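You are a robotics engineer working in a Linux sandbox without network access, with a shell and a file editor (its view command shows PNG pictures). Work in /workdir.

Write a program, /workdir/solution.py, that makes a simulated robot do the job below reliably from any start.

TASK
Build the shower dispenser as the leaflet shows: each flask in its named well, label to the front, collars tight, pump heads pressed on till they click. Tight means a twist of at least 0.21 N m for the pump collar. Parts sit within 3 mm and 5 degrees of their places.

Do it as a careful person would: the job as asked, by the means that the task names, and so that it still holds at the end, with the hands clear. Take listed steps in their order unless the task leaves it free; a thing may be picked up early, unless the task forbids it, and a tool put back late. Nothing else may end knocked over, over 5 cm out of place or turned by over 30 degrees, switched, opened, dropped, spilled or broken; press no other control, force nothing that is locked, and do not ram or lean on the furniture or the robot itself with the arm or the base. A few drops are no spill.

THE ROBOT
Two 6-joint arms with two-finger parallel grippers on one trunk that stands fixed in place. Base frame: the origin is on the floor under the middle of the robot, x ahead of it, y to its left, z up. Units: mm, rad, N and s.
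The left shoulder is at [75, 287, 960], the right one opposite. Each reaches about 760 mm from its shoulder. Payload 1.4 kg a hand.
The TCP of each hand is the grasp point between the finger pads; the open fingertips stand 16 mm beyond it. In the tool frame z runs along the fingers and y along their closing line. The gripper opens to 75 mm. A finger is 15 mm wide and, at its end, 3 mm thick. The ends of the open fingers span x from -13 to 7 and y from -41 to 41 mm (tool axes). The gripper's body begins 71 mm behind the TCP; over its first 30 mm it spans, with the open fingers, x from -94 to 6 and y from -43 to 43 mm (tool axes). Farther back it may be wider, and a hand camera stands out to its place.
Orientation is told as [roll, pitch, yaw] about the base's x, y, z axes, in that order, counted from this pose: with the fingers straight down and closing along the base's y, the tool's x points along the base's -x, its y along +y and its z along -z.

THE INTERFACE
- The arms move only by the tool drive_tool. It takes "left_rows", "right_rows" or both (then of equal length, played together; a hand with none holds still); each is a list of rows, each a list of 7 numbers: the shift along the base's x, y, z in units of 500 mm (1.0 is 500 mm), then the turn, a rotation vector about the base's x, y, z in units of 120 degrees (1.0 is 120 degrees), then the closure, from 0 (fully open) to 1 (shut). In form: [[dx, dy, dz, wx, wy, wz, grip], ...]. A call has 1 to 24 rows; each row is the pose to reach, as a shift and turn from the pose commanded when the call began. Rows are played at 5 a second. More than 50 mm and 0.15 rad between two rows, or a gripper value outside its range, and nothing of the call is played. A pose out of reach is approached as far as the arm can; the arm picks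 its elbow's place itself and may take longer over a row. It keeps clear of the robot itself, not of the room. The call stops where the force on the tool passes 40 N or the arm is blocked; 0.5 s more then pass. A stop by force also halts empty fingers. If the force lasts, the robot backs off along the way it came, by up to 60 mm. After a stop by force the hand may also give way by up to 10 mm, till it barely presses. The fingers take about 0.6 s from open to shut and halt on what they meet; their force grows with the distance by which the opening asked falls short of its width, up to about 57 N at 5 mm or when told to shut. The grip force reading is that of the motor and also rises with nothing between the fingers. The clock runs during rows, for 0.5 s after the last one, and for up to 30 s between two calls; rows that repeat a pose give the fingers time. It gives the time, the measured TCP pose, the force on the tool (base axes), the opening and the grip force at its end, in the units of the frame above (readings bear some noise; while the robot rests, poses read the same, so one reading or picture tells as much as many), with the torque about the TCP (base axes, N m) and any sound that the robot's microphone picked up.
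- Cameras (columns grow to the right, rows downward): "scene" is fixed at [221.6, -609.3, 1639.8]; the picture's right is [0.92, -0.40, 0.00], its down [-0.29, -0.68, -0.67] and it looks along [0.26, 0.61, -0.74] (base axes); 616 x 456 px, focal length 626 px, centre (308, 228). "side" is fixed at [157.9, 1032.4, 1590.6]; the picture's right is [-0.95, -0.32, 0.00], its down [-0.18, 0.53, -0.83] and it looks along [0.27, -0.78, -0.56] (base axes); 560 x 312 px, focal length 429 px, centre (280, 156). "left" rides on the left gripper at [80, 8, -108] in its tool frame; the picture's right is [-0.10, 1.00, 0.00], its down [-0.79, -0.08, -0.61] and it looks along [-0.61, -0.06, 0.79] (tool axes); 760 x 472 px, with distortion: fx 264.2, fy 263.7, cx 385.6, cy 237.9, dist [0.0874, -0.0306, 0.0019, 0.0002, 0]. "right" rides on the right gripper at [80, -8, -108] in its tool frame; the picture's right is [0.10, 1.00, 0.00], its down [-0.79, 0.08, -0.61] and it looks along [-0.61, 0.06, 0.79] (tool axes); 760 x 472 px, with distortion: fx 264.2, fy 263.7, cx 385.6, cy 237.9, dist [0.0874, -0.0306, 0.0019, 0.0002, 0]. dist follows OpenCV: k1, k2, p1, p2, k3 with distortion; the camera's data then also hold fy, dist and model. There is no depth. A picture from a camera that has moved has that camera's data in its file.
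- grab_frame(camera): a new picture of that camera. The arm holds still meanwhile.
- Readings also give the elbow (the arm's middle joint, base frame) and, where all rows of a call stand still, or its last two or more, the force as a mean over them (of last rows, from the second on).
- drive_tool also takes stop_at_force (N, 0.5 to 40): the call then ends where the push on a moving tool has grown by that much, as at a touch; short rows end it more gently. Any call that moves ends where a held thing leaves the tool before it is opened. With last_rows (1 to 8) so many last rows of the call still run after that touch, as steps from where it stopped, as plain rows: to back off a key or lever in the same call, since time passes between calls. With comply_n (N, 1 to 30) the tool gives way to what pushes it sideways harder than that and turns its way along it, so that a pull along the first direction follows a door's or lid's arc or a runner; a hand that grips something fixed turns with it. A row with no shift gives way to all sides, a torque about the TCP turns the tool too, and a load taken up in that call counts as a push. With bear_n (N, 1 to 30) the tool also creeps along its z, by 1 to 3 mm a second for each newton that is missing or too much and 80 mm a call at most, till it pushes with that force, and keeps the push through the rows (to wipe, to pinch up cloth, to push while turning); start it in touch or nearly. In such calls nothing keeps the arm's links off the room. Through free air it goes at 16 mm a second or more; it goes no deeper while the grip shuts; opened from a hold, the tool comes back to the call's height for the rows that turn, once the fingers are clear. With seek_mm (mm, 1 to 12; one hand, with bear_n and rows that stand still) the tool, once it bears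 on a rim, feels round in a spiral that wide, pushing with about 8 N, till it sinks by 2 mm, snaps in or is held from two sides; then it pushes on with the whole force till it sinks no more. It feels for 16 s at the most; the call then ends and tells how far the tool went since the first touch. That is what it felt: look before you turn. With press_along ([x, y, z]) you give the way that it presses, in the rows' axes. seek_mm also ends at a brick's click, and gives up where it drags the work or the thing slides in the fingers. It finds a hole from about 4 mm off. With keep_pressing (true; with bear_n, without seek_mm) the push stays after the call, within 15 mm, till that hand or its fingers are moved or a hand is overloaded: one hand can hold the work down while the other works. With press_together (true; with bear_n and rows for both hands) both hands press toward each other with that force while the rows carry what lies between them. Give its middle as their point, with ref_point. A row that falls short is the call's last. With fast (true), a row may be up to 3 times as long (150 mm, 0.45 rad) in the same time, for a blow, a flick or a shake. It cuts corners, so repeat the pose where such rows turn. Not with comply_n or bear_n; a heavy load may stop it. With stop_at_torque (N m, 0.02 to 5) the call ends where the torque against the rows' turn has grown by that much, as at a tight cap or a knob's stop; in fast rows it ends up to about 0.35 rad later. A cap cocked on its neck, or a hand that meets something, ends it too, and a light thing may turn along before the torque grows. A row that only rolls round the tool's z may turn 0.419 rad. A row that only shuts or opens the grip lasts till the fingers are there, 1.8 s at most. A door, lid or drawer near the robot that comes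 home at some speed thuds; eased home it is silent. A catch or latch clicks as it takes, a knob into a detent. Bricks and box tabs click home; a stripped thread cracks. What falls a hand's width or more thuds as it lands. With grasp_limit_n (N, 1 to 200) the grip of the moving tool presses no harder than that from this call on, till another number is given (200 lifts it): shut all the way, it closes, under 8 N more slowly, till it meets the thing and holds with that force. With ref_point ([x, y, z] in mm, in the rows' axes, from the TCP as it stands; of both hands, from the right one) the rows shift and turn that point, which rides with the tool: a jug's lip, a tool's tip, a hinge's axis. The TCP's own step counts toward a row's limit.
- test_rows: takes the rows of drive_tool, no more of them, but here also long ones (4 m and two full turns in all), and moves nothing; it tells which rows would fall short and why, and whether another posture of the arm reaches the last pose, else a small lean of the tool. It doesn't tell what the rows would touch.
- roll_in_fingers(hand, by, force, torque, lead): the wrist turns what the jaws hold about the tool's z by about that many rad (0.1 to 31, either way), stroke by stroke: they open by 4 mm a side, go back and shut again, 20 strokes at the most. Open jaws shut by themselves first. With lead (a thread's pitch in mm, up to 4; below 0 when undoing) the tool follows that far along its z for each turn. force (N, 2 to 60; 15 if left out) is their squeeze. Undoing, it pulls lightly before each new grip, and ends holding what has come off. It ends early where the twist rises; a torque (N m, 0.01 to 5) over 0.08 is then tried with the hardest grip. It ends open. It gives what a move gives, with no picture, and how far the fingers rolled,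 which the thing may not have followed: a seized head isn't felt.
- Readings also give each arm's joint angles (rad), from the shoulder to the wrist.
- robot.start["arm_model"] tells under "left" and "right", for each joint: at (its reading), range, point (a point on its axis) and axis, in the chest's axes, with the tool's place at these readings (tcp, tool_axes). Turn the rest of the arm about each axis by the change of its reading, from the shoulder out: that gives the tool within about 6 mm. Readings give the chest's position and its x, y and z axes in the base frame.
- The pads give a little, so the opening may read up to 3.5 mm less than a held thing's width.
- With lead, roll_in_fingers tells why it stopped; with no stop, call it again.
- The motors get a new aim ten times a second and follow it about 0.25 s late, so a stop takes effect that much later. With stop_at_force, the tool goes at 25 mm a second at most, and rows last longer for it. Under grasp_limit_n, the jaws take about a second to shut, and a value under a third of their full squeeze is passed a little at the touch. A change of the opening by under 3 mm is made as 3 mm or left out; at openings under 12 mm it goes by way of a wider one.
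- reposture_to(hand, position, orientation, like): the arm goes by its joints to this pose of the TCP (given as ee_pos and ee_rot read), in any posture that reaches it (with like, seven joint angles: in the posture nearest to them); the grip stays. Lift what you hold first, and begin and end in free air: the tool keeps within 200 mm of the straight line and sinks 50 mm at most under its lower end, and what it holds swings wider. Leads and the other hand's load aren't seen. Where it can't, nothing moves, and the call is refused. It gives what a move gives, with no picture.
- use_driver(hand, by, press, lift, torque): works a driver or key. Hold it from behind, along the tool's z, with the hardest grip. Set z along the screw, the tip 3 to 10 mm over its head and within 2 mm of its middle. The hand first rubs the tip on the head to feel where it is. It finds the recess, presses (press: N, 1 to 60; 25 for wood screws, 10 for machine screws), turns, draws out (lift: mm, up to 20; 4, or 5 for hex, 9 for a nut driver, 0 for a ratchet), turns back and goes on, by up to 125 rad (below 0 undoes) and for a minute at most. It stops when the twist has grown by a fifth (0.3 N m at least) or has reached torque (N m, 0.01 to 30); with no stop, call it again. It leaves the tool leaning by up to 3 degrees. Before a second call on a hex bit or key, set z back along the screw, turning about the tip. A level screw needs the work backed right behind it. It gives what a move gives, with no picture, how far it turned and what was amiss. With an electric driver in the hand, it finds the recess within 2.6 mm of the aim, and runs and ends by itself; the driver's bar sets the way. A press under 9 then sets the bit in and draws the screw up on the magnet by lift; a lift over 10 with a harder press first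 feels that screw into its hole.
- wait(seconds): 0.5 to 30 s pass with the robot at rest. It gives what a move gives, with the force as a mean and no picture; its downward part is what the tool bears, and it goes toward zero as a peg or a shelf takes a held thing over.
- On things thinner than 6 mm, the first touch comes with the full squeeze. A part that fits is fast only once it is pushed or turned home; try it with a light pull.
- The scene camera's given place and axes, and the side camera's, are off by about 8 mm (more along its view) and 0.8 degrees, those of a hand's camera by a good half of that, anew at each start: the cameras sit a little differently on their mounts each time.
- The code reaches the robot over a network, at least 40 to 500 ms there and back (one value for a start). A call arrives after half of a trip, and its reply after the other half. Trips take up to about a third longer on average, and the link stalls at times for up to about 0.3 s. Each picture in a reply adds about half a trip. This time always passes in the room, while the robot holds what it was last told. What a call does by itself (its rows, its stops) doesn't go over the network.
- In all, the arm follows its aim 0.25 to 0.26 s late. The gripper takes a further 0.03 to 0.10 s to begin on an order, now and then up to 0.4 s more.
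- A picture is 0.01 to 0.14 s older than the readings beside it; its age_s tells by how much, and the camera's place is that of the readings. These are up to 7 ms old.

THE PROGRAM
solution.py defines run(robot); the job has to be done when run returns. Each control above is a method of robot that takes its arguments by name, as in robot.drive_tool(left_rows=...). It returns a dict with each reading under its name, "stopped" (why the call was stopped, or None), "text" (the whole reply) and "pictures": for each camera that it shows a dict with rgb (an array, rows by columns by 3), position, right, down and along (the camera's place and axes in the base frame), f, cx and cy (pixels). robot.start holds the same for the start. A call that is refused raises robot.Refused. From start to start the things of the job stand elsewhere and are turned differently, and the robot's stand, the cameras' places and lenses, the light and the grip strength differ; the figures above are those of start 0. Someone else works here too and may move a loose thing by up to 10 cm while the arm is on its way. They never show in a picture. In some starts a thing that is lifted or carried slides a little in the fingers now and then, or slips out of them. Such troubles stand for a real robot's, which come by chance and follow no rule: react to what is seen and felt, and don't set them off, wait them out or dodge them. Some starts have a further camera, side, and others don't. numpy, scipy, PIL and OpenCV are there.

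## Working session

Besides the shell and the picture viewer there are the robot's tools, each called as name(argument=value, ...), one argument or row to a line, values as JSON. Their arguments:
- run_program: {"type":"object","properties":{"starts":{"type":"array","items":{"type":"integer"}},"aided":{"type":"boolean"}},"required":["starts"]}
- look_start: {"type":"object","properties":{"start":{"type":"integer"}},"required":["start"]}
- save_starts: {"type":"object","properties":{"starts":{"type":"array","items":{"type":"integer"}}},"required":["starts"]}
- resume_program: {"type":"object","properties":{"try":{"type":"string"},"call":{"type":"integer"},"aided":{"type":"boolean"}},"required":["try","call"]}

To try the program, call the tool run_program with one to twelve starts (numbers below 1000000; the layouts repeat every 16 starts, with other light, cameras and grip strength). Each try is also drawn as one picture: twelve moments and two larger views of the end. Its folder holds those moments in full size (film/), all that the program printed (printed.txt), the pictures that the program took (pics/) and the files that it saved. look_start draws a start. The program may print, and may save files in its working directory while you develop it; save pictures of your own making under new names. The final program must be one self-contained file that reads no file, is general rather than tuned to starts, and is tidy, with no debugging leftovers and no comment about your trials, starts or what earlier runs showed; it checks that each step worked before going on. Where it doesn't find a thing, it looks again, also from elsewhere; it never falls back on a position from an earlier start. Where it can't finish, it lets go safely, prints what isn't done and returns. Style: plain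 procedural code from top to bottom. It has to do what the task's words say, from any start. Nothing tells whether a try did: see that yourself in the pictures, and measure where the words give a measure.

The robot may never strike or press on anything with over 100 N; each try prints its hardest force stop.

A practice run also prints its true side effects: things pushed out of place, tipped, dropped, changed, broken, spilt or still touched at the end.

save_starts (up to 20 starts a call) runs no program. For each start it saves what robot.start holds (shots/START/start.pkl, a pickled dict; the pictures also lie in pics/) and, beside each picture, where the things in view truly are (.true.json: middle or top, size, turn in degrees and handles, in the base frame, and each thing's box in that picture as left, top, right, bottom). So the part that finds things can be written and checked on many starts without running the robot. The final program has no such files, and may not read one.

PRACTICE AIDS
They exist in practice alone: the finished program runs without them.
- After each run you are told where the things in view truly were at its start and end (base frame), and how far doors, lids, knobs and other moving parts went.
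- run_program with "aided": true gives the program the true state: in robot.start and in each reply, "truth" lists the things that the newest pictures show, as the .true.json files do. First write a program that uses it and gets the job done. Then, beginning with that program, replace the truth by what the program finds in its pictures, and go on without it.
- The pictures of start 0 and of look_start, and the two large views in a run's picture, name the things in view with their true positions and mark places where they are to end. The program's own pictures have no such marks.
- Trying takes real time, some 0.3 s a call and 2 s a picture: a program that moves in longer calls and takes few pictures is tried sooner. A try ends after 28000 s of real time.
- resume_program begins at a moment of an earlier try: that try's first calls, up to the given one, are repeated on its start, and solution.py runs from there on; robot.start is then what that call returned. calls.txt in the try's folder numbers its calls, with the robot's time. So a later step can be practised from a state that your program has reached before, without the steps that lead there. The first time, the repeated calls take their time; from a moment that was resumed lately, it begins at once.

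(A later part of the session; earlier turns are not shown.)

```bash
cd /workdir/dev && cat src/40_move.py src/50_find.py
```

```text
# ---------------------------------------------------------------- moving the hands
# To keep clear of things, a hand, its arm and what it holds are covered with balls: rows of
# (centre, radius).

class Trouble(Exception):
    """A step that did not work out and may be tried again."""


def balls_along(a, b, radius, count):
    return np.column_stack([np.linspace(a, b, count), np.full(count, radius)])


def moved_balls(T, balls):
    return np.column_stack([apply(T, balls[:, :3]), balls[:, 3]])


def finger_balls():
    balls = []
    for z in np.arange(16, -66, -8):
        far, thick = (np.interp(-z, -FINGER_SECTIONS[:, 0], FINGER_SECTIONS[:, k]) for k in (1, 2))
        balls += [balls_along((far, y, z), (FINGER_NEAR_X, y, z), 0, int(3 - far / 9)) for y in (0, thick)]
    return np.vstack(balls)


def skin_balls(kind):
    edges = np.vstack([one["edges"] for one in SHAPES[kind]["pieces"]])
    points = np.linspace(edges[:, 0], edges[:, 1], 12).reshape(-1, 3)
    points = np.vstack([points[np.unique((points / 6).round(), axis=0, return_index=True)[1]],
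                        [one["points"].mean(0) for one in SHAPES[kind]["pieces"]]])
    return np.column_stack([points, np.zeros(len(points))])


FINGER_BALLS = finger_balls()
SKIN_BALLS = {kind: skin_balls(kind) for kind in SHAPES}
PALM_BALLS = np.vstack([balls_along((x, -36, -76), (x, 36, -76), 15, 5) for x in (-6, -25, -44, -63, -82)]
                       + [balls_along((-44, 0, -115), (-44, 0, -215), 40, 4)])


def hand_balls(hand, width):
    """The balls of a hand at that opening, in the tool frame."""
    camera = apply(S["mounts"][hand], (0, 0, -14))
    finger = FINGER_BALLS + [0, width / 2, 0, 0]
    return np.vstack([finger, finger * [1, -1, 1, 1], PALM_BALLS, [[*camera, 19]],
                      balls_along(camera, (-20, 0, -122), 8, 7)])


def arm_at(hand, T):
    """Coarse balls of the whole arm with its tool at T, and the room left to the arm's limits."""
    points, _, room = posture(hand, pose_to_read(hand, T, 1))
    points = apply(inv(board_pose(S["errors"])), points)
    links = [balls_along(points[k], points[k + 1], 48, 6) for k in (1, 2, 3)]
    tool = np.array([(-5, -25, -5, 25), (-5, 25, -5, 25), (-40, -20, -65, 56), (-40, 20, -65, 56),
                     (-44, 0, -150, 50), (85, 0, -118, 25), (35, 0, -118, 20)], float)
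    return np.vstack(links + [moved_balls(T, tool)]), room


def between_balls(a, b):
    return (norm(a[:, None, :3] - b[:, :3], axis=2) - a[:, 3:] - b[:, 3]).min()


def boxed(pieces, T):
    corners = [apply(T, one["points"]) for one in pieces]
    return [(planes, points.min(0), points.max(0)) for planes, points in zip(placed(pieces, T), corners)]


def obstacles(ignore=()):
    """The solids of the parts that stand about, each with its bounding box."""
    return [solid for part in parts_but([*ignore, *S["held"].values()])
            for solid in boxed(SHAPES[part["kind"]]["pieces"], part["pose"])]


def gap(balls, solids, least=25.0):
    """The distance between balls and solids, if it is less than least."""
    lows, highs = balls[:, :3] - balls[:, 3:], balls[:, :3] + balls[:, 3:]
    lowest, highest = lows.min(0), highs.max(0)
    for planes, low, high in solids:
        if (highest > low - least).all() and (lowest < high + least).all():
            near = balls[((highs > low - least) & (lows < high + least)).all(1)]
            least = ((near[:, :3] @ planes[:, :3].T + planes[:, 3]).max(1) - near[:, 3]).min(initial=least)
    return least


GROUND = boxed(GROUND_PIECES, np.eye(4))
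WAY_HEIGHTS = (100, 130, 160, 185, 205, 230, 280)


def clearance(balls, T, solids):
    balls = moved_balls(T, balls)
    return gap(balls, solids) if gap(balls, GROUND) > 2.5 else -1.0


def plan_way(hand, goal):
    """Poses on a way to the goal that is in reach and clear of the parts and the other arm, or None."""
    start, balls, solids = tool_pose(hand), hand_balls(hand, opening(hand)), obstacles()
    other, part = arm_at(OTHER[hand], tool_pose(OTHER[hand]))[0], S["held"][hand]
    if part:
        balls = np.vstack([balls, moved_balls(part["pose"], SKIN_BALLS[part["kind"]])])

    def margins(T):
        arm, room = arm_at(hand, T)
        return np.array([gap(moved_balls(T, balls), solids + GROUND), between_balls(arm, other), room])

    at_start, at_goal = margins(start), margins(goal)
    if (at_goal < [0, 15, 0]).any():
        return None

    def free(T):
        near_ends = np.minimum(at_start + 0.1 * apart(T, start)[0], at_goal + 0.1 * apart(T, goal)[0]) - 4
        return (margins(T) > np.minimum([16, 25, 3], near_ends)).all()

    def detours(T, back):
        shift = back * unit((foot_of(hand) - T[:3, 3]) * [1, 1, 0])
        return [at(*shift[:2], height - T[2, 3]) @ T for height in (T[2, 3], *WAY_HEIGHTS) if height >= T[2, 3]]

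    def leg(A, B):
        # A wide turn has to pass through the middle of the wrist's range.
        roll, ends = askew(hand, B) - askew(hand, A), [A, B]
        if abs(roll) > 120:
            ends.insert(1, frame(turn([0, 0, roll / 2]) @ A[:3, :3], (A[:3, 3] + B[:3, 3]) / 2))
        poses = [T for pair in zip(ends, ends[1:]) for T in between(*pair, 15, 5)]
        return ends[1:] if all(free(T) for T in poses[1::3] + poses[::3] + poses[2::3]) else None

    if leg(start, goal):
        return leg(start, goal)
    firsts, lasts = [], []
    for back in (0, 30, 70, 130):
        known = len(firsts), len(lasts)
        firsts += [T for T in detours(start, back) if leg(start, T)]
        lasts += [T for T in detours(goal, back) if leg(T, goal)]
        vias = [(A, B) for i, A in enumerate(firsts) for j, B in enumerate(lasts) if i >= known[0] or j >= known[1]]
        for A, B in sorted(vias, key=lambda via: apart(start, via[0])[0] + apart(*via)[0] + apart(via[1], goal)[0]):
            if leg(A, B):
                return [A, A, *leg(A, B), B, goal]
    return None


def has_lost(hand):
    part = S["held"][hand]
    return bool(part) and S["closure"][hand] == 1 and opening(hand) < 3


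def command(hand, aims, **options):
    """Sends the motors through aims in the base frame."""
    for first in range(0, len(aims), 24):
        start, batch = S["aim"][hand], aims[first:first + 24]
        rows = [np.r_[(aim[:3, 3] - start[:3, 3]) / 500, turn_vector(aim[:3, :3] @ start[:3, :3].T) / 120,
                      S["closure"][hand]].tolist() for aim in batch]
        try:
            S["reading"] = S["robot"].drive_tool(**{hand + "_rows": rows}, **options)
        except S["robot"].Refused as refusal:
            raise Trouble(f"a move was refused ({refusal})") from refusal
        S["aim"][hand] = batch[-1]
        S["heard"] += S["reading"]["text"]
        if S["reading"]["stopped"] or "out of reach" in S["reading"]["text"]:
            S["aim"][hand] = read_pose(hand)
            raise Trouble(f"the {hand} hand stopped short ({S['reading']['stopped'] or 'out of reach'})")
        if any(has_lost(side) for side in HANDS):
            raise Trouble("a part slipped out of the fingers")


def hang_free(hand):
    """In free air the tool rests at the motors' aim, whatever a stop has done to that aim."""
    if apart(S["aim"][hand], read_pose(hand))[0] > 5:
        S["aim"][hand] = read_pose(hand)


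def drive(hand, poses, step=35.0):
    """Moves the tool through poses; the motors' aim keeps the lead that it has over the tool."""
    lead, aims = inv(read_pose(hand)) @ S["aim"][hand], [S["aim"][hand]]
    for T in poses:
        aims += between(aims[-1], pose_to_read(hand, T) @ lead, step)
    command(hand, aims[1:])


def bear(hand, poses, force=(0, 0, 0), step=8.0, **options):
    """Moves the tool through poses while it pushes on what it touches with a force."""
    aims = [S["aim"][hand]]
    for T in poses:
        aims += between(aims[-1], aim_for_force(hand, pose_to_read(hand, T), force), step)
    command(hand, aims[1:], **options)


def settle(hand, goal, within=1.0):
    """Moves straight to the goal and corrects until the tool is that near to it (mm and degrees)."""
    for _ in range(5):
        if max(apart(tool_pose(hand), goal)) < within:
            return
        drive(hand, [goal], 12)
    if max(apart(tool_pose(hand), goal)) > within + 3:
        raise Trouble(f"the {hand} hand does not get to its place")


def travel(hand, goal, may_park=True):
    """Takes the tool through free air to the goal; the other arm makes way if it has to."""
    if max(apart(tool_pose(hand), goal)) < 5:
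        return
    poses = plan_way(hand, goal)
    if poses is None and may_park:
        park(OTHER[hand])
        poses = plan_way(hand, goal)
    if poses is None:
        raise Trouble(f"no free way for the {hand} hand")
    drive(hand, poses)
    hang_free(hand)


def park(hand):
    travel(hand, inv(board_pose(S["errors"])) @ hand_pose((320, 340 * HANDS[hand], 990), -20 * HANDS[hand], 30), False)


def set_jaws(hand, width, force=200):
    S["closure"][hand] = float(np.clip(1 - width / 75, 0, 1))
    command(hand, [S["aim"][hand]], grasp_limit_n=force)


def felt(hand):
    """Force and torque on the tool, in the board's axes."""
    R = board_pose(S["errors"])[:3, :3]
    return np.r_[S["reading"][hand + "_wrist_force"] @ R, S["reading"][hand + "_ft_torque"] @ R]


def watch(hand, point, bearing, elevation, distance, other_poses=()):
    """Aims a hand's camera at a point from about that side, clear of the other hand's coming poses."""
    balls, solids, other = hand_balls(hand, 75), obstacles(), OTHER[hand]
    other_arm = np.vstack([arm_at(other, T)[0] for T in [tool_pose(other), *other_poses]])
    options = itertools.product(range(-90, 91, 15), (-10, 0, 12, 24), (0, 40, 80, 140), (-36, -18, 0, 18, 36))
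    for swing, rise, farther, aside in sorted(options, key=lambda option: norm(np.divide(option, (20, 15, 45, 30)))):
        way = turn([0, 0, bearing + swing]) @ turn([0, elevation + rise, 0])[:, 0]
        eye = point - (distance + farther) * way
        T = hand_pose(eye, bearing + swing + aside, 70 - elevation - rise) @ at(*-S["mounts"][hand][:3, 3])
        arm, room = arm_at(hand, T)
        if room < 12 or between_balls(arm, other_arm) < 40 or gap(moved_balls(T, balls), solids + GROUND) < 24:
            continue
        if crossed(np.array([point - 45 * way]), eye, [solid[0] for solid in solids])[0]:
            continue
        log("watch", hand, point, bearing + swing, elevation + rise, distance + farther, aside)  #DEV
        travel(hand, T)
        if opening(hand) < 70:
            set_jaws(hand, 75)
        return
    park(hand)


# ---------------------------------------------------------------- finding the parts

SUPPLY = {"left": {"kinds": ("flask",), "middle": (-20, 250, 60), "bearing": 0, "distance": 330},
          "right": {"kinds": ("stem", "head", "collar"), "middle": (-10, -275, 30), "bearing": 10, "distance": 300}}
# The ways in which a part can rest on a level: its tilt, and the yaws at which it looks different.
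RESTS = {"flask": {0: range(0, 90, 15), 90: range(0, 360, 15)},
         "stem": {84.4: range(0, 360, 12), 105.3: range(0, 360, 12)},
         "collar": {0: [0], 180: [0], 90: range(0, 360, 30)},
         "head": {0: range(0, 360, 30)}}
# Logarithms of red and of blue over green.
TINTS = {"shampoo": (0.35, -1.3), "conditioner": (0.05, -0.1), "shower gel": (-0.55, -0.3)}
NAME_HEIGHT = 60.5
ROUND = ("stem", "collar")


def of_kind(kind):
    return [part for part in S["parts"] if part["kind"] == kind]


def loose(kind):
    return [part for part in parts_but(S["held"].values()) if part["kind"] == kind and "well" not in part]


def built(name, kind):
    """The part of that kind that has been set into the named well, or None."""
    return next((part for part in of_kind(kind) if part.get("well") == name), None)


def middle_of(kind, T):
    return apply(T, UP * SHAPES[kind]["height"] / 2)


def ground_at(x, y):
    """The height of the rack, the holder, the board or the table at a place."""
    for part in S["rack"], S["holder"]:
        if (placed(SHAPES[part["kind"]]["pieces"], part["pose"])[0] @ [x, y, 20, 1] < 0).all():
            return HOLDER_TOP
    return 0.0 if (np.abs([x, y]) < BOARD_HALF).all() else TABLE_Z


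def at_rest(kind, x, y, yaw, tilt=0.0):
    """The pose of a part that rests with its middle over a place."""
    T = frame(turn([0, 0, yaw]) @ turn([0, tilt, 0]), [0, 0, 0])
    lowest = min(apply(T, one["points"])[:, 2].min() for one in SHAPES[kind]["pieces"])
    return at(*[x, y] - middle_of(kind, T)[:2], ground_at(x, y) - lowest) @ T


def spread_about(P, sizes):
    """The spread of a part at pose P that shifts along and turns about the axes in which P is given."""
    return np.array([to_six(inv(P) @ from_six(0.01 * motion) @ P) * 100 for motion in np.diag(sizes)])


def resting(part, shift, yaw):
    """The spread of a part that rests on a known level."""
    kind, T = part["kind"], part["pose"]
    if kind in ROUND and abs(T[2, 2]) > 0.9:
        yaw = 0.1
    return spread_about(at(*-middle_of(kind, T)) @ T, [shift, shift, 0.1, 0.1, 0.1, yaw])


def in_fingers(part, slide):
    """The spread of a held part, which may slide and swing between the pads."""
    return np.vstack([spread_about(part["pose"], [slide, 0.7, slide, 0.7, 1.5 * slide, 0.7]),
                      [0, 0, 0, 0, 0, 1.5 if part["kind"] == "head" else 0]])


def look_over(hand, point, bearing, elevation, distance):
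    """Views of a place from a hand's camera and from the fixed cameras."""
    watch(hand, np.array(point), bearing, elevation, distance)
    cameras = [hand] + [camera for camera in S["mounts"] if camera not in HANDS]
    return [view for view in map(look, cameras) if view["located"] or view["camera"] == hand]


def face_rows(view, flask, face, heights):
    """The mean colours of level strips on a flask's face, and the pixels per mm there; 0 if it is hidden."""
    T = pose_of(flask) @ at(0, 0, 0, 90 * face)
    points = apply(T, [[(-24.6, y, z) for y in range(-12, 13)] for z in heights])
    pixels = project(view, points)
    facing = unit(view["pose"][:3, 3] - points.mean((0, 1))) @ T[:3, :3] @ FRONT
    if facing < 0.2 or not in_sight(view, points[::3, ::6].reshape(-1, 3), [flask]).all():
        return None, 0.0
    along, upward = unit(pixels[0, -1] - pixels[0, 0]), pixels[-1, 12] - pixels[0, 12]
    return sample(view, pixels).mean(1), abs(along[0] * upward[1] - along[1] * upward[0]) / np.ptp(heights)


def read_label(flask, views):
    """Weighs up which face bears the line with the name, and makes that the flask's front."""
    for view, face in itertools.product(views, range(4)):
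        colours, scale = face_rows(view, flask, face, NAME_HEIGHT + np.arange(-7.5, 7.6, 0.5))
        if scale > 0.25:
            light = np.log(ndimage.gaussian_filter1d(colours.sum(1), 1.5) + 10)
            ink = (np.minimum(light[:-22], light[22:]) - light[11:-11]).max()
            expected = 0.16 * min(scale, 0.8) ** 2
            flask["ink"][face] += min(scale, 1.2) ** 3 * np.clip(ink / expected - 0.5, -0.5, 1.0)
            log("  ink", flask.get("name"), view["camera"], view.get("n"), face, scale, round(float(ink), 3), round(float(expected), 3))  #DEV
    front = flask["ink"].argmax()
    flask["ink"], flask["pose"] = np.roll(flask["ink"], -front), flask["pose"] @ at(0, 0, 0, 90 * front)


def front_known(part):
    return part["kind"] != "flask" or part["ink"][0] > 0.08


def name_by_colour(flask, views):
    """The name, among those not given yet, that suits the colour of a flask's body; None if that is hidden."""
    rows = [face_rows(view, flask, face, np.arange(z, z + 7)) for view in views for face in range(4) for z in (15, 32)]
    colours = [colours for colours, scale in rows if scale]
    if not colours:
        return None
    red, green, blue = np.log(np.vstack(colours) + 5).T
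    tint = np.median([red - green, blue - green], axis=1)
    log("  tint", tint)  #DEV
    names = [name for name in TINTS if all(other.get("name") != name for other in of_kind("flask"))]
    return min(names, key=lambda name: norm((tint - TINTS[name]) * [1, 0.6]))


def refit(part, views, spread, least=0.3):
    """Corrects a part's pose from the views. Tells whether it is there."""
    T, match = fit_part(part["kind"], pose_of(part), views, spread, [part])
    if match >= least:
        set_pose(part, T)
        if part["kind"] == "flask":
            read_label(part, views)
    return match >= least


def has_room(kind, T, least, ignore=()):
    return gap(moved_balls(T, SKIN_BALLS[kind]), obstacles(ignore)) > least


def search(kind, views, centre, reach, tilts):
    """Likely poses of parts that aren't known yet within reach of a place: (how likely, pose), best first."""
    line = np.arange(25 - reach, reach, 50)
    poses = [at_rest(kind, x, y, yaw, tilt) for x in centre[0] + line for y in centre[1] + line
             for tilt in tilts for yaw in RESTS[kind][tilt]]
    tried, fits = [], []
    for score, T in scan(kind, views, poses, 27, 3, 4):
        fresh = all(apart(T, other)[0] > 10 or T[:3, 2] @ other[:3, 2] < 0.5 for other in tried)
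        if len(tried) < 14 and fresh and has_room(kind, T, -5):
            tried.append(T)
            guess = {"kind": kind, "pose": at_rest(kind, *middle_of(kind, T)[:2], yaw_of(T), tilt_of(T))}
            DEV["quiet"] = reach > 25  #DEV
            T, match = fit_part(kind, guess["pose"], views, resting(guess, 4, 15))
            DEV["quiet"] = False  #DEV
            fits.append(((score + match) / 2, T))
    fits.sort(key=lambda result: -result[0])
    log("search", kind, [(*middle_of(kind, T).round().tolist(), round(float(yaw_of(T))), round(float(tilt_of(T))), round(float(m), 2)) for m, T in fits[:5]])  #DEV
    return fits


def add_part(kind, T, views):
    """Takes note of a part, unless another one is known there. A flask is named and its label looked for."""
    part = {"kind": kind, "pose": T}
    if len(of_kind(kind)) == 3 or not has_room(kind, T, -3):
        return
    if kind == "flask":
        part.update(name=name_by_colour(part, views), ink=np.zeros(4))
        read_label(part, views)
    if kind != "flask" or part["name"]:
        S["parts"].append(part)


def forget(part):
    S["last seen"][part["kind"]] = middle_of(part["kind"], pose_of(part))[:2]
    S["parts"] = parts_but([part])


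def search_rack(views):
    refit(S["rack"], views, [2, 0.1, 0.1, 0.1, 0.1, 0.1])
    for x in RACK_HOLES:
        stem = {"kind": "stem", "pose": S["rack"]["pose"] @ at(x, 0, RACK_FLOOR)}
        if len(of_kind("stem")) < 3 and has_room("stem", stem["pose"], 0, [S["rack"]]):
            if refit(stem, views, resting(stem, 1, 0)):
                S["parts"].append(stem)


def take_stock(hand):
    """Finds the parts that stand ready on a hand's side, looking from further sides while anything is unclear."""
    supply = SUPPLY[hand]
    for swing in (0, -50, 50):
        views = look_over(hand, supply["middle"], supply["bearing"] + swing, 42, supply["distance"])
        for kind in supply["kinds"]:
            for part in loose(kind):
                refit(part, views, resting(part, 1.5, 2))
            if kind == "stem":
                search_rack(views)
            elif len(of_kind(kind)) < 3:
                for likely, T in search(kind, views, supply["middle"], 150, [0]):
                    if likely > 0.36:
                        add_part(kind, T, views)
        log("STOCK", [(p.get("name", p["kind"]), *p["pose"][:2, 3].round().tolist(), round(yaw_of(p["pose"])), p.get("ink", "")) for kind in supply["kinds"] for p in loose(kind)])  #DEV
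        if all(len(of_kind(kind)) == 3 and all(map(front_known, of_kind(kind))) for kind in supply["kinds"]):
            return


def check_stock(hand):
    """Forgets the parts on a hand's side that are no longer where they were."""
    supply = SUPPLY[hand]
    views = look_over(hand, supply["middle"], supply["bearing"], 42, supply["distance"])
    for part in [part for kind in supply["kinds"] for part in loose(kind)]:
        if HANDS[hand] * part["pose"][1, 3] > 150 and not refit(part, views, resting(part, 1.5, 2), 0.33):
            forget(part)
    if hand == "right":
        search_rack(views)


def nearer_hand(point):
    return min(HANDS, key=lambda hand: norm(point - foot_of(hand)))


def inspect(kind, point):
    """Looks closely from two sides whether a part rests at a place, and which way up."""
    hand, views = nearer_hand(point), []
    for swing in (-30, 30):
        watch(hand, point, bearing_to(hand, point) + swing, 50, 180)
        views.append(look(hand))
    for likely, T in search(kind, views, point, 25, RESTS[kind])[:1]:
        if likely > 0.33:
            add_part(kind, T, views)


def find_again(kind):
    """Searches for a part that has gone missing: round the place where it was last seen, then all along the board."""
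    count, inspected = len(of_kind(kind)), []
    last = S["last seen"].get(kind, np.zeros(2))
    places = sorted([last] + [np.array([0, y]) for y in (-300, -100, 100, 300)], key=lambda place: norm(place - last))
    for swing, place in itertools.product((0, 45), places):
        point = np.r_[place, 20.0]
        hand = nearer_hand(point)
        views = look_over(hand, point, bearing_to(hand, point) - swing * HANDS[hand], 52, 320)
        for likely, T in search(kind, views, point, 175, RESTS[kind])[:3]:
            spot = middle_of(kind, T)
            if likely > 0.3 and all(norm(spot - other) > 20 for other in inspected):
                inspected.append(spot)
                inspect(kind, spot)
                if len(of_kind(kind)) > count:
                    return
    raise Trouble(f"a {kind} is nowhere to be seen")
```

```bash
cd /workdir/dev && cat src/60_handle.py
```

```text
# ---------------------------------------------------------------- picking up and setting in

# pads: the height at which the pads grip the part's axis, and how far beyond the TCP that lies;
# approach: the last, straight way along the fingers; seat: the height at which the part comes to
# rest when it is set in; stages: the heights above that at which it is checked on its way down.
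HANDLING = {
    "flask": {"hand": "left", "pads": (78, -2), "approach": 70, "squeeze": 35, "headings": range(0, 360, 90),
              "seat": WELL_FLOOR, "stages": (37, 22, 0)},
    "stem": {"hand": "right", "pads": (111.5, 9), "approach": 50, "squeeze": 25, "headings": range(0, 360, 15),
             "seat": WELL_FLOOR + FLASK_TOP - STEM_FLANGE, "stages": (100, 80, 30, 12, 0)},
    "collar": {"hand": "right", "pads": (14.5, 8), "approach": 50, "squeeze": 30, "headings": range(0, 360, 15),
               "seat": THREAD_START, "stages": (44, 16, 4)},
    "head": {"hand": "right", "pads": (22, 5), "approach": 50, "squeeze": 200,
             "headings": [side + aside for side in (0, 180) for aside in (0, -15, 15, -30, 30)],
             "seat": 154.0, "stages": (11, 0)},
}
HOVER = 7.0
LIFT = 50.0
FREE_SPOTS = {"left": [(-60, 250), (-60, 195), (-60, 305), (10, 200), (10, 300)],
              "right": [(-85, -258), (-55, -265), (0, -260), (55, -260)]}
# Where to try next, along and across the hand's heading, if a part does not go in.
NUDGES = [(0, 0), (-1, 0), (-1, 2), (-1, -2), (-3, 0), (1.5, 0), (-1, 3.5), (-1, -3.5)]


def seat_of(name, kind):
    """The pose in which a part comes to rest in the named well or on what stands in it."""
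    flask = built(name, "flask")
    if flask is None:
        return at(WELL_X, WELL_Y[name], HANDLING[kind]["seat"])
    neck = apply(flask["pose"], (0, 0, FLASK_TOP))[:2] - [WELL_X, WELL_Y[name]]
    return at(*[WELL_X, WELL_Y[name]] + np.clip(neck, -1, 1), HANDLING[kind]["seat"], yaw_of(flask["pose"]) / 2)


def grip_pose(kind, heading, lean):
    """The tool's pose in the frame of the part that it grips."""
    height, beyond = HANDLING[kind]["pads"]
    return hand_pose((0, 0, height), heading, lean) @ at(0, 0, -beyond)


def grips_for(kind, leans, grip=grip_pose):
    """Rows of grips. A part that is taken by one grip of a row can be left by any other of that row."""
    rows = [[grip(kind, heading, lean) for heading in HANDLING[kind]["headings"]] for lean in leans]
    return rows if kind in ROUND else [[one] for row in rows for one in row]


def pinch_pose(kind, heading, lean):
    """A grip of the fingertips on a part's middle, which leaves room to turn it over."""
    return hand_pose(UP * SHAPES[kind]["height"] / 2, heading, lean) @ at(-2.5, 0, -10.5)


GRIPS = {kind: grips_for(kind, range(20, 71, 5)) for kind in HANDLING}
TURNING_GRIPS = {"flask": grips_for("flask", range(80, 141, 15)), "stem": grips_for("stem", range(80, 281, 20)),
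                 "collar": grips_for("collar", [way + lean for way in range(0, 360, 90) for lean in (25, 50, 55)],
                                     pinch_pose),
                 "head": []}


def ease(hand, kind, T, lift, spare, solids):
    """How comfortably the hand, open by spare mm more than the part, comes to T and lifts from there."""
    if T[2, 2] > -0.3 or abs(T[2, 1]) > 0.3:
        return -np.inf
    approach = HANDLING[kind]["approach"]
    poses = [raised(T, lift), T, T @ at(0, 0, -approach), T @ at(0, 0, -approach / 2)]
    room = 99.0
    for pose in poses[:3]:
        room = min(room, posture(hand, pose_to_read(hand, pose, 1))[2])
        if room < 5:
            return -np.inf
    balls = hand_balls(hand, SHAPES[kind]["width"] + spare)
    clear = min(clearance(balls, pose, solids) for pose in poses)
    strain = abs(askew(hand, T)) / 30 + (180 - tilt_of(T)) / 20 + 20 * abs(T[2, 1])
    return min(room, 40) / 4 + min(clear, 12) - strain if clear > 2.5 else -np.inf


def best_grips(hand, part, T, grips, lift=LIFT, spare=18):
    """For each row of grips on a part at pose T: the greatest ease, and the tool's pose that has it."""
    solids = obstacles([part])
    table = np.array([[ease(hand, part["kind"], T @ grip, lift, spare, solids) for grip in row] for row in grips])
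    return table.max(1), [T @ row[k] for row, k in zip(grips, table.argmax(1))]


def seat_grips(hand, part, seat):
    return best_grips(hand, part, seat, GRIPS[part["kind"]], HANDLING[part["kind"]]["stages"][0] + HOVER, 12)


def free_spots(hand, part):
    """The poses in which a hand could put a part down."""
    kind = part["kind"]
    spots = [at_rest(kind, x, y, yaw, tilt) for x, y in FREE_SPOTS[hand] for tilt, yaws in RESTS[kind].items()
             for yaw in (range(0, 360, 30) if len(yaws) > 1 else yaws)]
    if kind == "flask":
        spots += [T @ at(0, 0, 0, roll) for T in spots if tilt_of(T) > 45 for roll in (90, 180, 270)]
    return [T for T in spots if has_room(kind, T, 12, [part])]


def plan_turn(hand, part, seat):
    """The first of the fewest moves after which a part can be gripped for its seat: (spot, take, leave) or None."""
    grips, spots = GRIPS[part["kind"]] + TURNING_GRIPS[part["kind"]], free_spots(hand, part)
    taking, takes = best_grips(hand, part, part["pose"], grips)
    if not spots or taking.max() == -np.inf:
        return None
    eases, tools = zip(*[best_grips(hand, part, spot, grips) for spot in spots])
    holding = np.r_[seat_grips(hand, part, seat)[0], np.full(len(TURNING_GRIPS[part["kind"]]), -np.inf)]
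    for _ in range(4):
        leaving = np.array(eases) + (eases + holding).max(1, keepdims=True)
        spot, row = np.unravel_index((taking + leaving).argmax(), leaving.shape)
        if taking[row] + leaving[spot, row] > -np.inf:
            log("TURN", hand, part["kind"], _ + 1, yaw_of(part["pose"]), tilt_of(part["pose"]), "to", spots[spot][:3, 3], yaw_of(spots[spot]), tilt_of(spots[spot]))  #DEV
            return spots[spot], takes[row], tools[spot][row]
        holding = leaving.max(0)
    return None


def draw_back(hand, kind):
    hang_free(hand)
    bear(hand, [tool_pose(hand) @ at(0, 0, -HANDLING[kind]["approach"])], step=12)


def take_hold(hand, part, tool):
    """Brings the tool to that pose at a part, following the part by sight, and grips it."""
    kind = part["kind"]
    grip, width = inv(part["pose"]) @ tool, SHAPES[kind]["width"]
    back = at(0, 0, -HANDLING[kind]["approach"])
    shift, least = (0.5, 0.2) if kind == "stem" and tilt_of(part["pose"]) < 10 else (2.5, 0.28)
    log("TAKE", part.get("name", kind), hand, round(yaw_of(tool)), round(180 - tilt_of(tool)))  #DEV
    travel(hand, tool @ back)
    set_jaws(hand, width + 18)
    if not refit(part, [look(hand)], resting(part, shift, 4), least):
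        if "well" not in part:
            forget(part)
        raise Trouble(f"the {kind} is no longer at its place")
    settle(hand, part["pose"] @ grip @ back, 5)
    settle(hand, part["pose"] @ grip @ at(0, 0, -8), 2.5)
    if refit(part, [look(hand)], resting(part, shift, 3), least):
        settle(hand, part["pose"] @ grip, 1.3)
        set_jaws(hand, 0, HANDLING[kind]["squeeze"])
        if -4 < opening(hand) - width < 2:
            return
        set_jaws(hand, width + 18)
    draw_back(hand, kind)
    raise Trouble(f"the {kind} is not between the fingers")


def pick_up(hand, part, goal, take, leave):
    """Grips and lifts a part. A round part's frame is spun so that the tool is at leave when the part is at its goal."""
    spin = inv(part["pose"]) @ take @ inv(leave) @ goal
    take_hold(hand, part, take)
    S["held"][hand] = part
    set_pose(part, part["pose"] @ spin)
    bear(hand, [raised(tool_pose(hand), LIFT)])


def check_held(hand, cameras):
    """Finds out how the held part sits in the fingers. Gives the views."""
    part, views = S["held"][hand], [look(camera) for camera in cameras]
    if not refit(part, views, in_fingers(part, 3)) and not refit(part, views, in_fingers(part, 9), 0.25):
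        raise Trouble(f"the {part['kind']} can't be made out in the fingers")
    return views


def lower(hand, seat, heights):
    """Lowers the held part onto its seat in stages. Gives the height that is left where it comes to rest."""
    part = S["held"][hand]
    for height in heights:
        drive(hand, [raised(seat, height) @ inv(part["pose"])], 6)
        if pose_of(part)[2, 3] > seat[2, 3] + height + 3.5:
            break
    if heights[-1] <= 0:
        bear(hand, [tool_pose(hand)], -2 * UP)
    return pose_of(part)[2, 3] - seat[2, 3]


def let_go(hand):
    part = S["held"][hand]
    bear(hand, [tool_pose(hand)])
    part["pose"], S["held"][hand] = pose_of(part), None
    set_jaws(hand, SHAPES[part["kind"]]["width"] + 12)
    draw_back(hand, part["kind"])


def stand_down(hand, spot):
    """Stands the held part on the board."""
    part = S["held"][hand]
    travel(hand, raised(spot, LIFT) @ inv(part["pose"]))
    check_held(hand, [hand])
    settle(hand, raised(spot, LIFT - HOVER) @ inv(part["pose"]), 1.5)
    lower(hand, spot, [8, -1])
    let_go(hand)
    part["pose"] = spot
    if not refit(part, [look(hand)], resting(part, 4, 5), 0.28):
        forget(part)
        raise Trouble(f"the {part['kind']} does not stand where it was put")


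def put_away(hand):
    """Puts the held part down in a free place, or a stem into the rack."""
    part = S["held"][hand]
    kind, solids, spots = part["kind"], obstacles(), free_spots(hand, part)
    if kind == "stem":
        holes = [S["rack"]["pose"] @ at(x, 0, RACK_FLOOR) for x in RACK_HOLES]
        spots += [T for T in holes if has_room(kind, T, 10, [S["rack"]])]
    if kind in ROUND:
        spots = [T @ at(0, 0, 0, spin) for T in spots for spin in range(0, 360, 15)]
    if not spots:
        raise Trouble(f"there is no room to put the {kind} down")
    stand_down(hand, max(spots, key=lambda T: ease(hand, kind, T @ inv(part["pose"]), LIFT, 12, solids) - tilt_of(T)))


def turn_round(hand, part, seat):
    """Puts a part down again so that it comes nearer to a grip for its seat. Tells whether that could be done."""
    plan = plan_turn(hand, part, seat)
    if plan:
        pick_up(hand, part, *plan)
        stand_down(hand, plan[0])
    for swing in (0, -55, 55):
        if plan and not front_known(part):
            watch(hand, middle_of("flask", part["pose"]), swing, 30, 200)
            refit(part, [look(hand)], resting(part, 1.5, 2))
    return bool(plan)


def fetch(kind):
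    """Picks up a loose part in a grip by which it can be set in, and notes the well that it is bound for."""
    own = HANDLING[kind]["hand"]
    names = [name for name in sorted(WELL_Y, key=lambda name: HANDS[own] * WELL_Y[name]) if not built(name, kind)]
    S["bound for"] = None
    while len(of_kind(kind)) < 3:
        find_again(kind)
    pairs = [(name, [part for part in loose(kind) if part.get("name", name) == name])
             for name in (names if kind == "flask" else names[:1])]
    for _ in range(7):
        for hand, (name, parts) in itertools.product((own, OTHER[own]), pairs):
            seat, options = seat_of(name, kind), []
            for part in filter(front_known, parts):
                taking, takes = best_grips(hand, part, part["pose"], GRIPS[kind])
                leaving, leaves = seat_grips(hand, part, seat)
                options += zip(taking + leaving, [part] * len(takes), takes, leaves)
            score, part, take, leave = max(options, key=lambda option: option[0], default=[-np.inf] * 4)
            log("grip", hand, name, kind, score)  #DEV
            if score > -np.inf:
                S["bound for"] = name
                pick_up(hand, part, seat, take, leave)
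                return
        if not any(turn_round(hand, part, seat_of(name, kind))
                   for hand in (own, OTHER[own]) for name, parts in pairs for part in parts):
            break
    raise Trouble(f"no {kind} can be gripped so that it goes in")


def stand_by(hand, kind, seat, tool):
    """Has the other hand watch a seat from the side, clear of the tool that is to work there."""
    height = HANDLING[kind]["stages"][0]
    watch(OTHER[hand], seat[:3, 3] + UP * (height + (0 if kind == "collar" else 15)), yaw_of(tool) + 80 * HANDS[hand],
          25, 220, [tool, raised(tool, height + HOVER), tool @ at(0, 0, -HANDLING[kind]["approach"])])


def seen_aside(name, view):
    """How far to the side of its reckoned place a camera sees the stem in a well."""
    seat, across = seat_of(name, "stem"), unit(np.cross(UP, view["pose"][:3, 2]))
    T, match = fit_part("stem", seat, [view], [2, 2, 2, 0.1, 0.1, 0.1], [built(name, "stem")])
    return across * np.clip(across @ (T - seat)[:3, 3], -3, 3) * (match > 0.22)


def set_in(hand, name):
    """Carries the held part over its well, lines it up by sight from two sides and lowers it till it rests."""
    part, cameras = S["held"][hand], [hand, OTHER[hand]]
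    kind, stages = part["kind"], HANDLING[part["kind"]]["stages"]
    seat, hover = seat_of(name, kind), stages[0] + HOVER

    def tool_at(height):
        return raised(seat, height) @ inv(part["pose"])

    stand_by(hand, kind, seat, tool_at(0))
    for _ in range(3):
        travel(hand, tool_at(hover))
        views = check_held(hand, cameras)
        if max(apart(tool_pose(hand), tool_at(hover))) < 5:
            break
    if kind != "flask":
        refit(built(name, "flask"), views, [1, 1, 0.3, 0.2, 0.2, 1.5])
    aside = seen_aside(name, views[0]) if built(name, "stem") else np.zeros(3)
    heading, left = turn([0, 0, yaw_of(tool_at(0))]), hover
    for nudge in NUDGES:
        seat = at(*aside + heading[:, :2] @ nudge) @ seat_of(name, kind)
        start = min([height for height in stages if height > left + 3], default=stages[0])
        settle(hand, tool_at(start), 1.3)
        left = lower(hand, seat, [height for height in stages if height < start])
        if left > stages[-1] + 2.5 or kind == "head":
            check_held(hand, cameras)
            left = pose_of(part)[2, 3] - seat[2, 3]
        log("LEFT", left, aside, [t for t in true_parts(kind) if abs(t[0][1] - seat[1, 3]) < 40])  #DEV
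        # A collar may rest on the stem's step; it drops over that as soon as it is free.
        if left < stages[-1] + 3.8:
            return
        bear(hand, [raised(tool_pose(hand), 5)])
    drive(hand, [tool_at(hover)], 8)
    raise Trouble(f"the {kind} does not go in")


def sits_at(hand, part, seat):
    """Looks with both hands whether a part that has been let go sits in its place."""
    kind = part["kind"]
    part["pose"] = raised(seat, min(part["pose"][2, 3] - seat[2, 3], 2))
    yaw = 0.1 if kind in ROUND else 2
    if not refit(part, [look("left"), look("right")], [1, 1, 4, 1, 1, yaw]):
        point = middle_of(kind, seat)
        watch(hand, point, bearing_to(hand, point), 25, 180)
        if not refit(part, [look("left"), look("right")], [3, 3, 6, 7, 7, 3 * yaw], 0.24):
            return False
    deviation = inv(seat) @ part["pose"]
    log("SITS", kind, to_six(deviation), [t for t in true_parts(kind) if abs(t[0][1] - seat[1, 3]) < 40])  #DEV
    return (norm(middle_of(kind, deviation)[:2]) < 5 and deviation[2, 3] < (8 if kind == "collar" else 3.5)
            and tilt_of(deviation) < 6 and (kind != "flask" or abs(yaw_of(deviation)) < 5 and front_known(part)))
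```

```bash
cd /workdir/dev && cat src/70_screw.py src/90_run.py; cat mock.py; cat ed.py; cat lib.py; cat show.py
```

```text
# ---------------------------------------------------------------- screwing down and pressing on

TIGHT = 0.3  # N m, with a margin over what is asked
HEAD_HOME = 146.0
MOST_LEAD = 105.0  # the motors take an aim farther from the tool for a blocked arm


def choose_stroke(collar):
    """The hand, its lean and the widest range of headings through which it can turn the collar."""
    solids, here, choices = obstacles([collar]), at(*collar["pose"][:3, 3]), []
    for hand, lean in itertools.product(HANDS, range(15, 61, 5)):
        balls, first = hand_balls(hand, SHAPES["collar"]["width"] + 10), None
        for heading in range(130, -131, -5):
            T = here @ grip_pose("collar", heading, lean)
            if arm_at(hand, T)[1] < 13 or clearance(balls, raised(T, THREAD_END - here[2, 3]), solids) < 4.5:
                first = None
                continue
            first = heading if first is None else min(first, heading + 120)
            if first - heading >= 40:
                cost = 1080 / (first - heading) + lean / 2.5 + abs(askew(hand, T) + (first - heading) / 2) / 50
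                choices.append((cost, hand, lean, first, heading))
    if not choices:
        raise Trouble("no hand can get at the collar")
    log("stroke", min(choices))  #DEV
    return min(choices)[1:]


def screw_down(name):
    """Turns a collar down stroke by stroke, following the thread, till it withstands a firm twist."""
    collar, width = built(name, "collar"), SHAPES["collar"]["width"]
    hand, lean, first, last = choose_stroke(collar)

    def tool_at(heading, sink=0.0):
        return at(WELL_X, WELL_Y[name], collar["pose"][2, 3] - sink) @ grip_pose("collar", heading, lean)

    def arc(start, end):
        return np.linspace(start, end, int(abs(end - start) / 6.7) + 2)[1:]

    def swing_to(end):
        bear(hand, [tool_at(heading) for heading in arc(yaw_of(tool_pose(hand)), end)], step=30)

    def withstands():
        start = yaw_of(tool_pose(hand))
        for heading in np.arange(start - 5, max(start - 26, last - 6), -5):
            bear(hand, [tool_at(heading)] * 3)
            log("TWIST", felt(hand))  #DEV
            if felt(hand)[5] > TIGHT:
                bear(hand, [tool_pose(hand)])
                return True
        return False

    ahead = np.clip(-askew(hand, tool_at(0)), last, first)
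    outside = at(*turn([0, 0, ahead]) @ [-45, 0, 25]) @ tool_at(ahead)
    park(OTHER[hand])
    travel(hand, outside)
    set_jaws(hand, width + 10)
    look(hand)
    settle(hand, tool_at(ahead), 2.5)
    look(hand)
    for _ in range(1800 // (first - last)):
        swing_to(first)
        collar["pose"] = at(WELL_X, WELL_Y[name], collar["pose"][2, 3])
        refit(collar, [look(hand)], [0.5, 0.5, 2, 0.1, 0.1, 0.1])
        log("STROKE", collar["pose"][2, 3], [t for word in ("collar", "flask") for t in true_parts(word) if abs(t[0][1] - WELL_Y[name]) < 40])  #DEV
        settle(hand, tool_at(first), 2)
        set_jaws(hand, 0, 32)
        try:
            bear(hand, [tool_at(heading, (first - heading) / 360 * THREAD_PITCH) for heading in arc(first, last)],
                 -1.5 * UP, 30, stop_at_torque=TIGHT)
        except Trouble:
            if "torque" in (S["reading"]["stopped"] or "") and collar["pose"][2, 3] < THREAD_END + 4.5:
                collar["fast"] = withstands()
        collar["pose"] = raised(collar["pose"], (yaw_of(tool_pose(hand)) - first) / 360 * THREAD_PITCH)
        set_jaws(hand, width + 10)
        hang_free(hand)
        if collar.get("fast"):
            break
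    swing_to(ahead)
    bear(hand, [outside], step=12)
    if not collar.get("fast"):
        raise Trouble(f"the {name} collar does not get tight")


def press_down(hand, goal):
    """Presses the gripped head straight down, harder and harder. Tells whether it clicked."""
    extra, S["heard"] = np.zeros(3), ""
    here = pose_to_read(hand, goal)
    for force in (8, 14, 18, 21, 24, 27, 30, 33):
        if "snap" in S["heard"] or apart(aim_for_force(hand, here, extra - force * UP), here)[0] > MOST_LEAD:
            break
        bear(hand, [goal] * 4, extra - force * UP)
        log("PRESS", force, extra, [t for t in true_parts("head") if abs(t[0][1] - goal[1, 3]) < 40])  #DEV
        extra += np.clip(0.6 * (felt(hand)[:3] - force * UP), -3, 3)
    bear(hand, [goal], -2 * UP, 12)
    return "snap" in S["heard"]


def press_home(name):
    """Presses on a head that has not clicked yet, with the hand that can press the hardest there."""
    head = built(name, "head")
    solids, choices = obstacles([head]), []
    for hand, heading, lean in itertools.product(HANDS, range(-45, 46, 15), range(15, 61, 5)):
        T = head["pose"] @ grip_pose("head", heading, lean)
        if ease(hand, "head", T, 10, 18, solids) > -np.inf:
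            here = pose_to_read(hand, T)
            choices.append((apart(aim_for_force(hand, here, -20 * UP), here)[0], hand, heading, lean))
    if not choices:
        raise Trouble(f"no hand can get at the {name} head")
    _, hand, heading, lean = min(choices)
    seat = seat_of(name, "head")
    home = raised(seat, HEAD_HOME - seat[2, 3]) @ grip_pose("head", heading, lean)
    stand_by(hand, "head", seat, home)
    take_hold(hand, head, head["pose"] @ grip_pose("head", heading, lean))
    clicked = press_down(hand, home)
    set_jaws(hand, SHAPES["head"]["width"] + 12)
    draw_back(hand, "head")
    head["fast"] = sits_at(hand, head, seat) and (clicked or head["pose"][2, 3] < HEAD_HOME + 1.2)
    if not head["fast"]:
        raise Trouble(f"the {name} head does not click home")


# ---------------------------------------------------------------- the job

def get_ready(robot):
    """Finds the board and calibrates the cameras."""
    holder, rack = {"kind": "holder", "pose": np.eye(4)}, {"kind": "rack", "pose": at(*RACK_PLACE)}
    S.clear()
    S.update({"robot": robot, "reading": robot.start, "holder": holder, "rack": rack, "parts": [holder, rack],
              "held": dict.fromkeys(HANDS), "closure": dict.fromkeys(HANDS, 0.0), "heard": "", "last seen": {},
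              "random": np.random.default_rng(0)})
    S["aim"] = {hand: read_pose(hand) for hand in HANDS}
    start_calibration()
    pictures = robot.start["pictures"]
    cameras = [camera for camera in ("scene", "side", "left", "right") if camera in pictures]
    for _ in range(2):
        views = [new_view(camera, pictures[camera]) for camera in cameras]
        for view in views[-2:]:
            find_fingers(view)
        if any(find_board(view) for view in views):
            for view in views:
                if not view.get("located"):
                    locate(view)
            return
        for hand in HANDS:
            park(hand)
        pictures = {camera: robot.grab_frame(camera=camera)["pictures"][camera] for camera in cameras}
    raise Trouble("the kit board is nowhere to be seen")


def fit_one(kind):
    """Sets one more part of a kind into the dispenser."""
    if not any(S["held"].values()):
        fetch(kind)
    hand = "left" if S["held"]["left"] else "right"
    part, name = S["held"][hand], S["bound for"]
    set_in(hand, name)
    seat = seat_of(name, kind)
    clicked = kind == "head" and press_down(hand, raised(seat, HEAD_HOME - seat[2, 3]) @ inv(part["pose"]))
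    if kind == "head" and not clicked:
        check_held(hand, [hand, OTHER[hand]])
        if pose_of(part)[2, 3] > seat[2, 3] + 1:
            raise Trouble("the head does not go onto the stem")
    let_go(hand)
    if not sits_at(hand, part, seat):
        raise Trouble(f"the {name} {kind} does not sit right")
    part.update(well=name, fast=clicked and abs(yaw_of(part["pose"])) < 5.5)


def steps_left():
    """What is still to do, in the leaflet's order: (words, function, argument)."""
    steps = []
    for kind in HANDLING:
        steps += [(f"fit the {name} {kind}", fit_one, kind) for name in WELL_Y if not built(name, kind)]
        unfixed = [name for name in WELL_Y if not (built(name, kind) or {}).get("fast")]
        if kind == "collar":
            steps += [(f"tighten the {name} collar", screw_down, name) for name in unfixed]
        if kind == "head":
            steps += [(f"press the {name} head home", press_home, name) for name in unfixed]
    return steps


def free_hands(keep):
    """Opens the jaws that hold nothing of their own, and puts a held part down unless it is to be kept."""
    S["reading"] = S["robot"].wait(seconds=1)
    for hand in filter(has_lost, HANDS):
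        log("LOST", S["held"][hand]["kind"], true_parts(S["held"][hand]["kind"]))  #DEV
        forget(S["held"][hand])
        S["held"][hand] = None
    for hand in HANDS:
        if S["held"][hand] and not keep:
            put_away(hand)
        elif not S["held"][hand] and S["closure"][hand] == 1:
            bear(hand, [tool_pose(hand)], step=12)
            set_jaws(hand, opening(hand) + 15)
            hang_free(hand)


def recover(failures):
    """After a step has failed: frees the hands and finds out whether the loose parts are still in their places."""
    free_hands(keep=S["bound for"] and failures % 2)
    if not any(S["held"].values()):
        check_stock("right" if all(built(name, "flask") for name in WELL_Y) else "left")


def build():
    failures = 0
    while steps_left():
        checkpoint(steps_left()[0][0])  #DEV
        try:
            if failures:
                recover(failures)
            _, step, argument = steps_left()[0]
            step(argument)
            failures = 0
        except Trouble as trouble:
            log("TROUBLE", trouble)  #DEV
            failures += 1
            if failures == 6:
                raise


def finish():
    """Lets go of everything and takes the hands away."""
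    for step, argument in (free_hands, False), (park, "left"), (park, "right"):
        try:
            step(argument)
        except Trouble as trouble:
            print(f"While clearing up, {trouble}.")


def run(robot):
    robot = Spy(robot)  #DEV
    try:
        get_ready(robot)
        for hand in HANDS:
            take_stock(hand)
        build()
        print("The dispenser is built.")
    except Trouble as trouble:
        print(f"Stopped, as {trouble}. Not done: " + "; ".join(words for words, _, _ in steps_left()) + ".")
    finally:  #DEV
        robot.save()  #DEV
    finish()
    checkpoint("end")  #DEV
import build,sys,json
open('/tmp/built_m.py','w').write(build.build())
exec(compile(build.build(),'/tmp/built_m.py','exec'))
class Mock:
    Refused=RuntimeError
    def __init__(s,start): s.start=start; s.r={k:v for k,v in start.items() if k!='pictures'}; s.r['clock']=0
    def wait(s,**kw): return s.r
    def drive_tool(s,**kw):
        h='left' if 'left_rows' in kw else 'right'; rows=np.array(kw[h+'_rows']); A=S['aim'][h]
        st=np.diff(np.vstack([np.zeros(7),rows]),axis=0); assert (norm(st[:,:3],axis=1)*500<50).all() and (norm(st[:,3:6],axis=1)*120<8.59).all()
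        R=turn(rows[-1,3:6]*120)@A[:3,:3]; r=dict(s.r); DEV['calls']+=1
        r[h+'_ee_pos']=A[:3,3]+rows[-1,:3]*500; r[h+'_ee_rot']=Rotation.from_matrix(R@np.diag([-1,1,-1.])).as_euler('xyz')
        r['stopped']=None; r['text']=''; r['clock']+=len(rows)*.2+.9
        S['reading']=r; T=tool_pose(h); w=75*(1-rows[-1,6])
        if w==0:
            p=S['held'][h] or min(S['parts'][2:],key=lambda p:norm(apply(p['pose'],(0,0,HANDLING[p['kind']]['pads'][0]))-T[:3,3])); w=SHAPES[p['kind']]['width']-1
            if 'stop_at_torque' in kw and T[2,3]-grip_pose('collar',0,180-tilt_of(T))[2,3]<109.5: r['stopped']='torque'
        r[h+'_width']=w; s.r=r; return r
def look(c): DEV['pics']+=1; return {'located':True}
def refit(part,*a,**k): return True
def seen_aside(n,v): return np.zeros(3)
def check_stock(h): pass
def sits_at(hand,part,seat): part['pose']=seat; return True
def press_down(hand,goal): return S['random'].random()<.7
def felt(hand): return np.array([0,0,0,0,0,.4])
def checkpoint(n): log('STEP',n)
def take_stock(h): pass
def setup(s,rnd=None):
    d=pickle.load(open(f'/workdir/shots/{s}/start.pkl','rb')); robot=Mock(d); DEV.update(calls=0,pics=0)
    tr={}
    for c in d['pictures']:
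        for t in json.load(open(f'/workdir/shots/{s}/pics/000_{c}.true.json'))['things']: tr[t['name'],tuple(t.get('centre',()))]=t
    tr=list(tr.values())
    holder, rack = {"kind": "holder", "pose": np.eye(4)}, {"kind": "rack", "pose": at(*RACK_PLACE)}
    S.clear(); S.update(robot=robot, reading=robot.start, holder=holder, rack=rack, parts=[holder, rack], heard="",held=dict.fromkeys(HANDS), closure=dict.fromkeys(HANDS, 0.0), random=np.random.default_rng(0))
    S["last seen"]={}; S["aim"] = {hand: read_pose(hand) for hand in HANDS}; start_calibration()
    b=[t for t in tr if 'board' in t['name']][0]; S['errors'][:4]=[*b['centre'][:2],752,b['yaw']+90]; B=board_pose(S['errors'])
    if rnd:
        for h in HANDS: S['errors'][S['slots']['offset',h]]=rnd.normal(size=6)*[.8,.8,1.2,2,2,2]
    for t in tr:
        k=t['name'].split()[-1]
        if k in HANDLING:
            T=inv(B)@at(*t['centre'][:2],752+2*(k=='stem'),t['yaw']+90)@at(11.5*(k=='head'),0); p={'kind':k,'pose':T}
            if k=='flask': p.update(name=t['name'][:-6],ink=np.array([1.,0,0,0]))
            S['parts'].append(p)
    if rnd:
        for p in S['parts'][2:]:
            if p['kind']!='stem' and rnd.random()<.3:
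                T=at(*rnd.uniform(-30,30,2))@p['pose']@at(0,0,0,rnd.uniform(-180,180))
                if has_room(p['kind'],T,8,[p]) and (abs(T[:2,3])<BOARD_HALF-15).all(): p['pose']=T
    return robot
if __name__=='__main__':
    for a in sys.argv[1:]:
        s=int(a); DEV['log']=open(f'/tmp/mock{s}.txt','w'); t=time.time()
        robot=setup(s%16,np.random.default_rng(s) if s>15 else None)
        try:
            for h in HANDS: watch(h,np.array(SUPPLY[h]['middle']),SUPPLY[h]['bearing'],42,SUPPLY[h]['distance'])
            build(); res='ok'
            for h in HANDS: park(h)
        except Trouble as e: res='FAIL '+str(e)+' @ '+(steps_left() or [['end']])[0][0]
        L=open(f'/tmp/mock{s}.txt').read()
        print(s,res,len(S['parts']),'calls',DEV['calls'],'pics',DEV['pics'],'sim',round(robot.r['clock']),'cpu',round(time.time()-t),'turns',L.count('TURN'),'troubles',L.count('TROUBLE'),flush=True)
def sub(f,a,b):
    import glob
    f=glob.glob('/workdir/dev/src/'+f+'*')[0]
    s=open(f).read(); assert s.count(a)==1,(f,a,s.count(a)); open(f,'w').write(s.replace(a,b))
def redef(f,name,new):
    import glob,re
    f=glob.glob('/workdir/dev/src/'+f+'*')[0]
    s=open(f).read(); m=re.search(r'^def %s\(.*?(?=\n\n\n\S|\n\Z)'%name,s,re.S|re.M); assert m,name
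    s=s[:m.start()]+new.strip('\n')+s[m.end():]
    open(f,'w').write(re.sub(r'\n{4,}','\n\n\n',s).rstrip('\n')+'\n')
import build,sys
from mont import mont
open('/tmp/built.py','w').write(build.build())
exec(compile(build.build(),'/tmp/built.py','exec'))
DEV['log']=sys.stdout
class Fake: pass
def init(start):
    r=Fake(); r.start=start
    S.clear(); S.update(robot=r,reading=start,parts=[],held={'left':None,'right':None},random=np.random.default_rng(0))
    S['holder']={'kind':'holder','pose':np.eye(4)}; S['rack']={'kind':'rack','pose':at(*RACK_PLACE)}; S['parts']+=[S['holder'],S['rack']]
    start_calibration()
def overlay(view,uv,s=1,box=None):
    im=view['rgb'] if isinstance(view,dict) else view
    x0,y0,x1,y1=box or(0,0,im.shape[1],im.shape[0])
    o=cv2.resize(im[y0:y1,x0:x1],None,fx=s,fy=s,interpolation=cv2.INTER_CUBIC)
    for u in uv-[x0,y0]: cv2.circle(o,(int(((u[0]+.5)*s-.5)*16),int(((u[1]+.5)*s-.5)*16)),18,(255,0,255),-1,cv2.LINE_AA,4)
    return o
from lib import *
import glob
def load_run(run):
    run=glob.glob('/workdir/runs/'+run)[0]
    fits,views=pickle.load(open(run+'/fits.pkl','rb'))
    def view(n):
        rgb=cv2.imread(run+'/p/%03d.webp'%n)[:,:,::-1].copy()
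        return {**new_view(views[n]['camera'],{'rgb':rgb}),**views[n]}
    return fits,view
def use(f): S.update(parts=f['others'],held={'left':None,'right':None},random=np.random.default_rng(0))
def crop(v,kind,T,size=370,draw=True,pad=12):
    uv=marks_in_picture(v,T,seen_marks(kind,T,v))[0]
    al=project(v,apply(T,np.vstack([p['points'] for p in SHAPES[kind]['pieces']])))
    al=np.clip(al,0,v['rgb'].shape[1::-1])
    c=(al.min(0)+al.max(0))/2; h=int((al.max(0)-al.min(0)).max()/2+pad)
    x0,y0=np.maximum((c-h).astype(int),0)
    o=overlay(v,uv if draw else uv[:0],size/(2*h),(x0,y0,x0+2*h,y0+2*h))
    return o[::-1,::-1].copy() if v['camera'] in HANDS else o
if __name__=='__main__':
    ims=[]; pad=int(os.environ.get('PAD',12))
    for a in sys.argv[1:]:
        run,ks=a.split(':'); fits,view=load_run(run)
        for k in ks.split(','):
            f=fits[int(k)]; use(f)
            for n in f['views']:
                o=crop(view(n),f['kind'],f['T'],pad=pad); cv2.putText(o,'%s #%s p%d %.2f'%(run,k,n,f['match']),(3,14),0,.5,(0,255,255)); ims.append(o)
    mont(ims,'/workdir/v/a.png',min(4,len(ims)))
```

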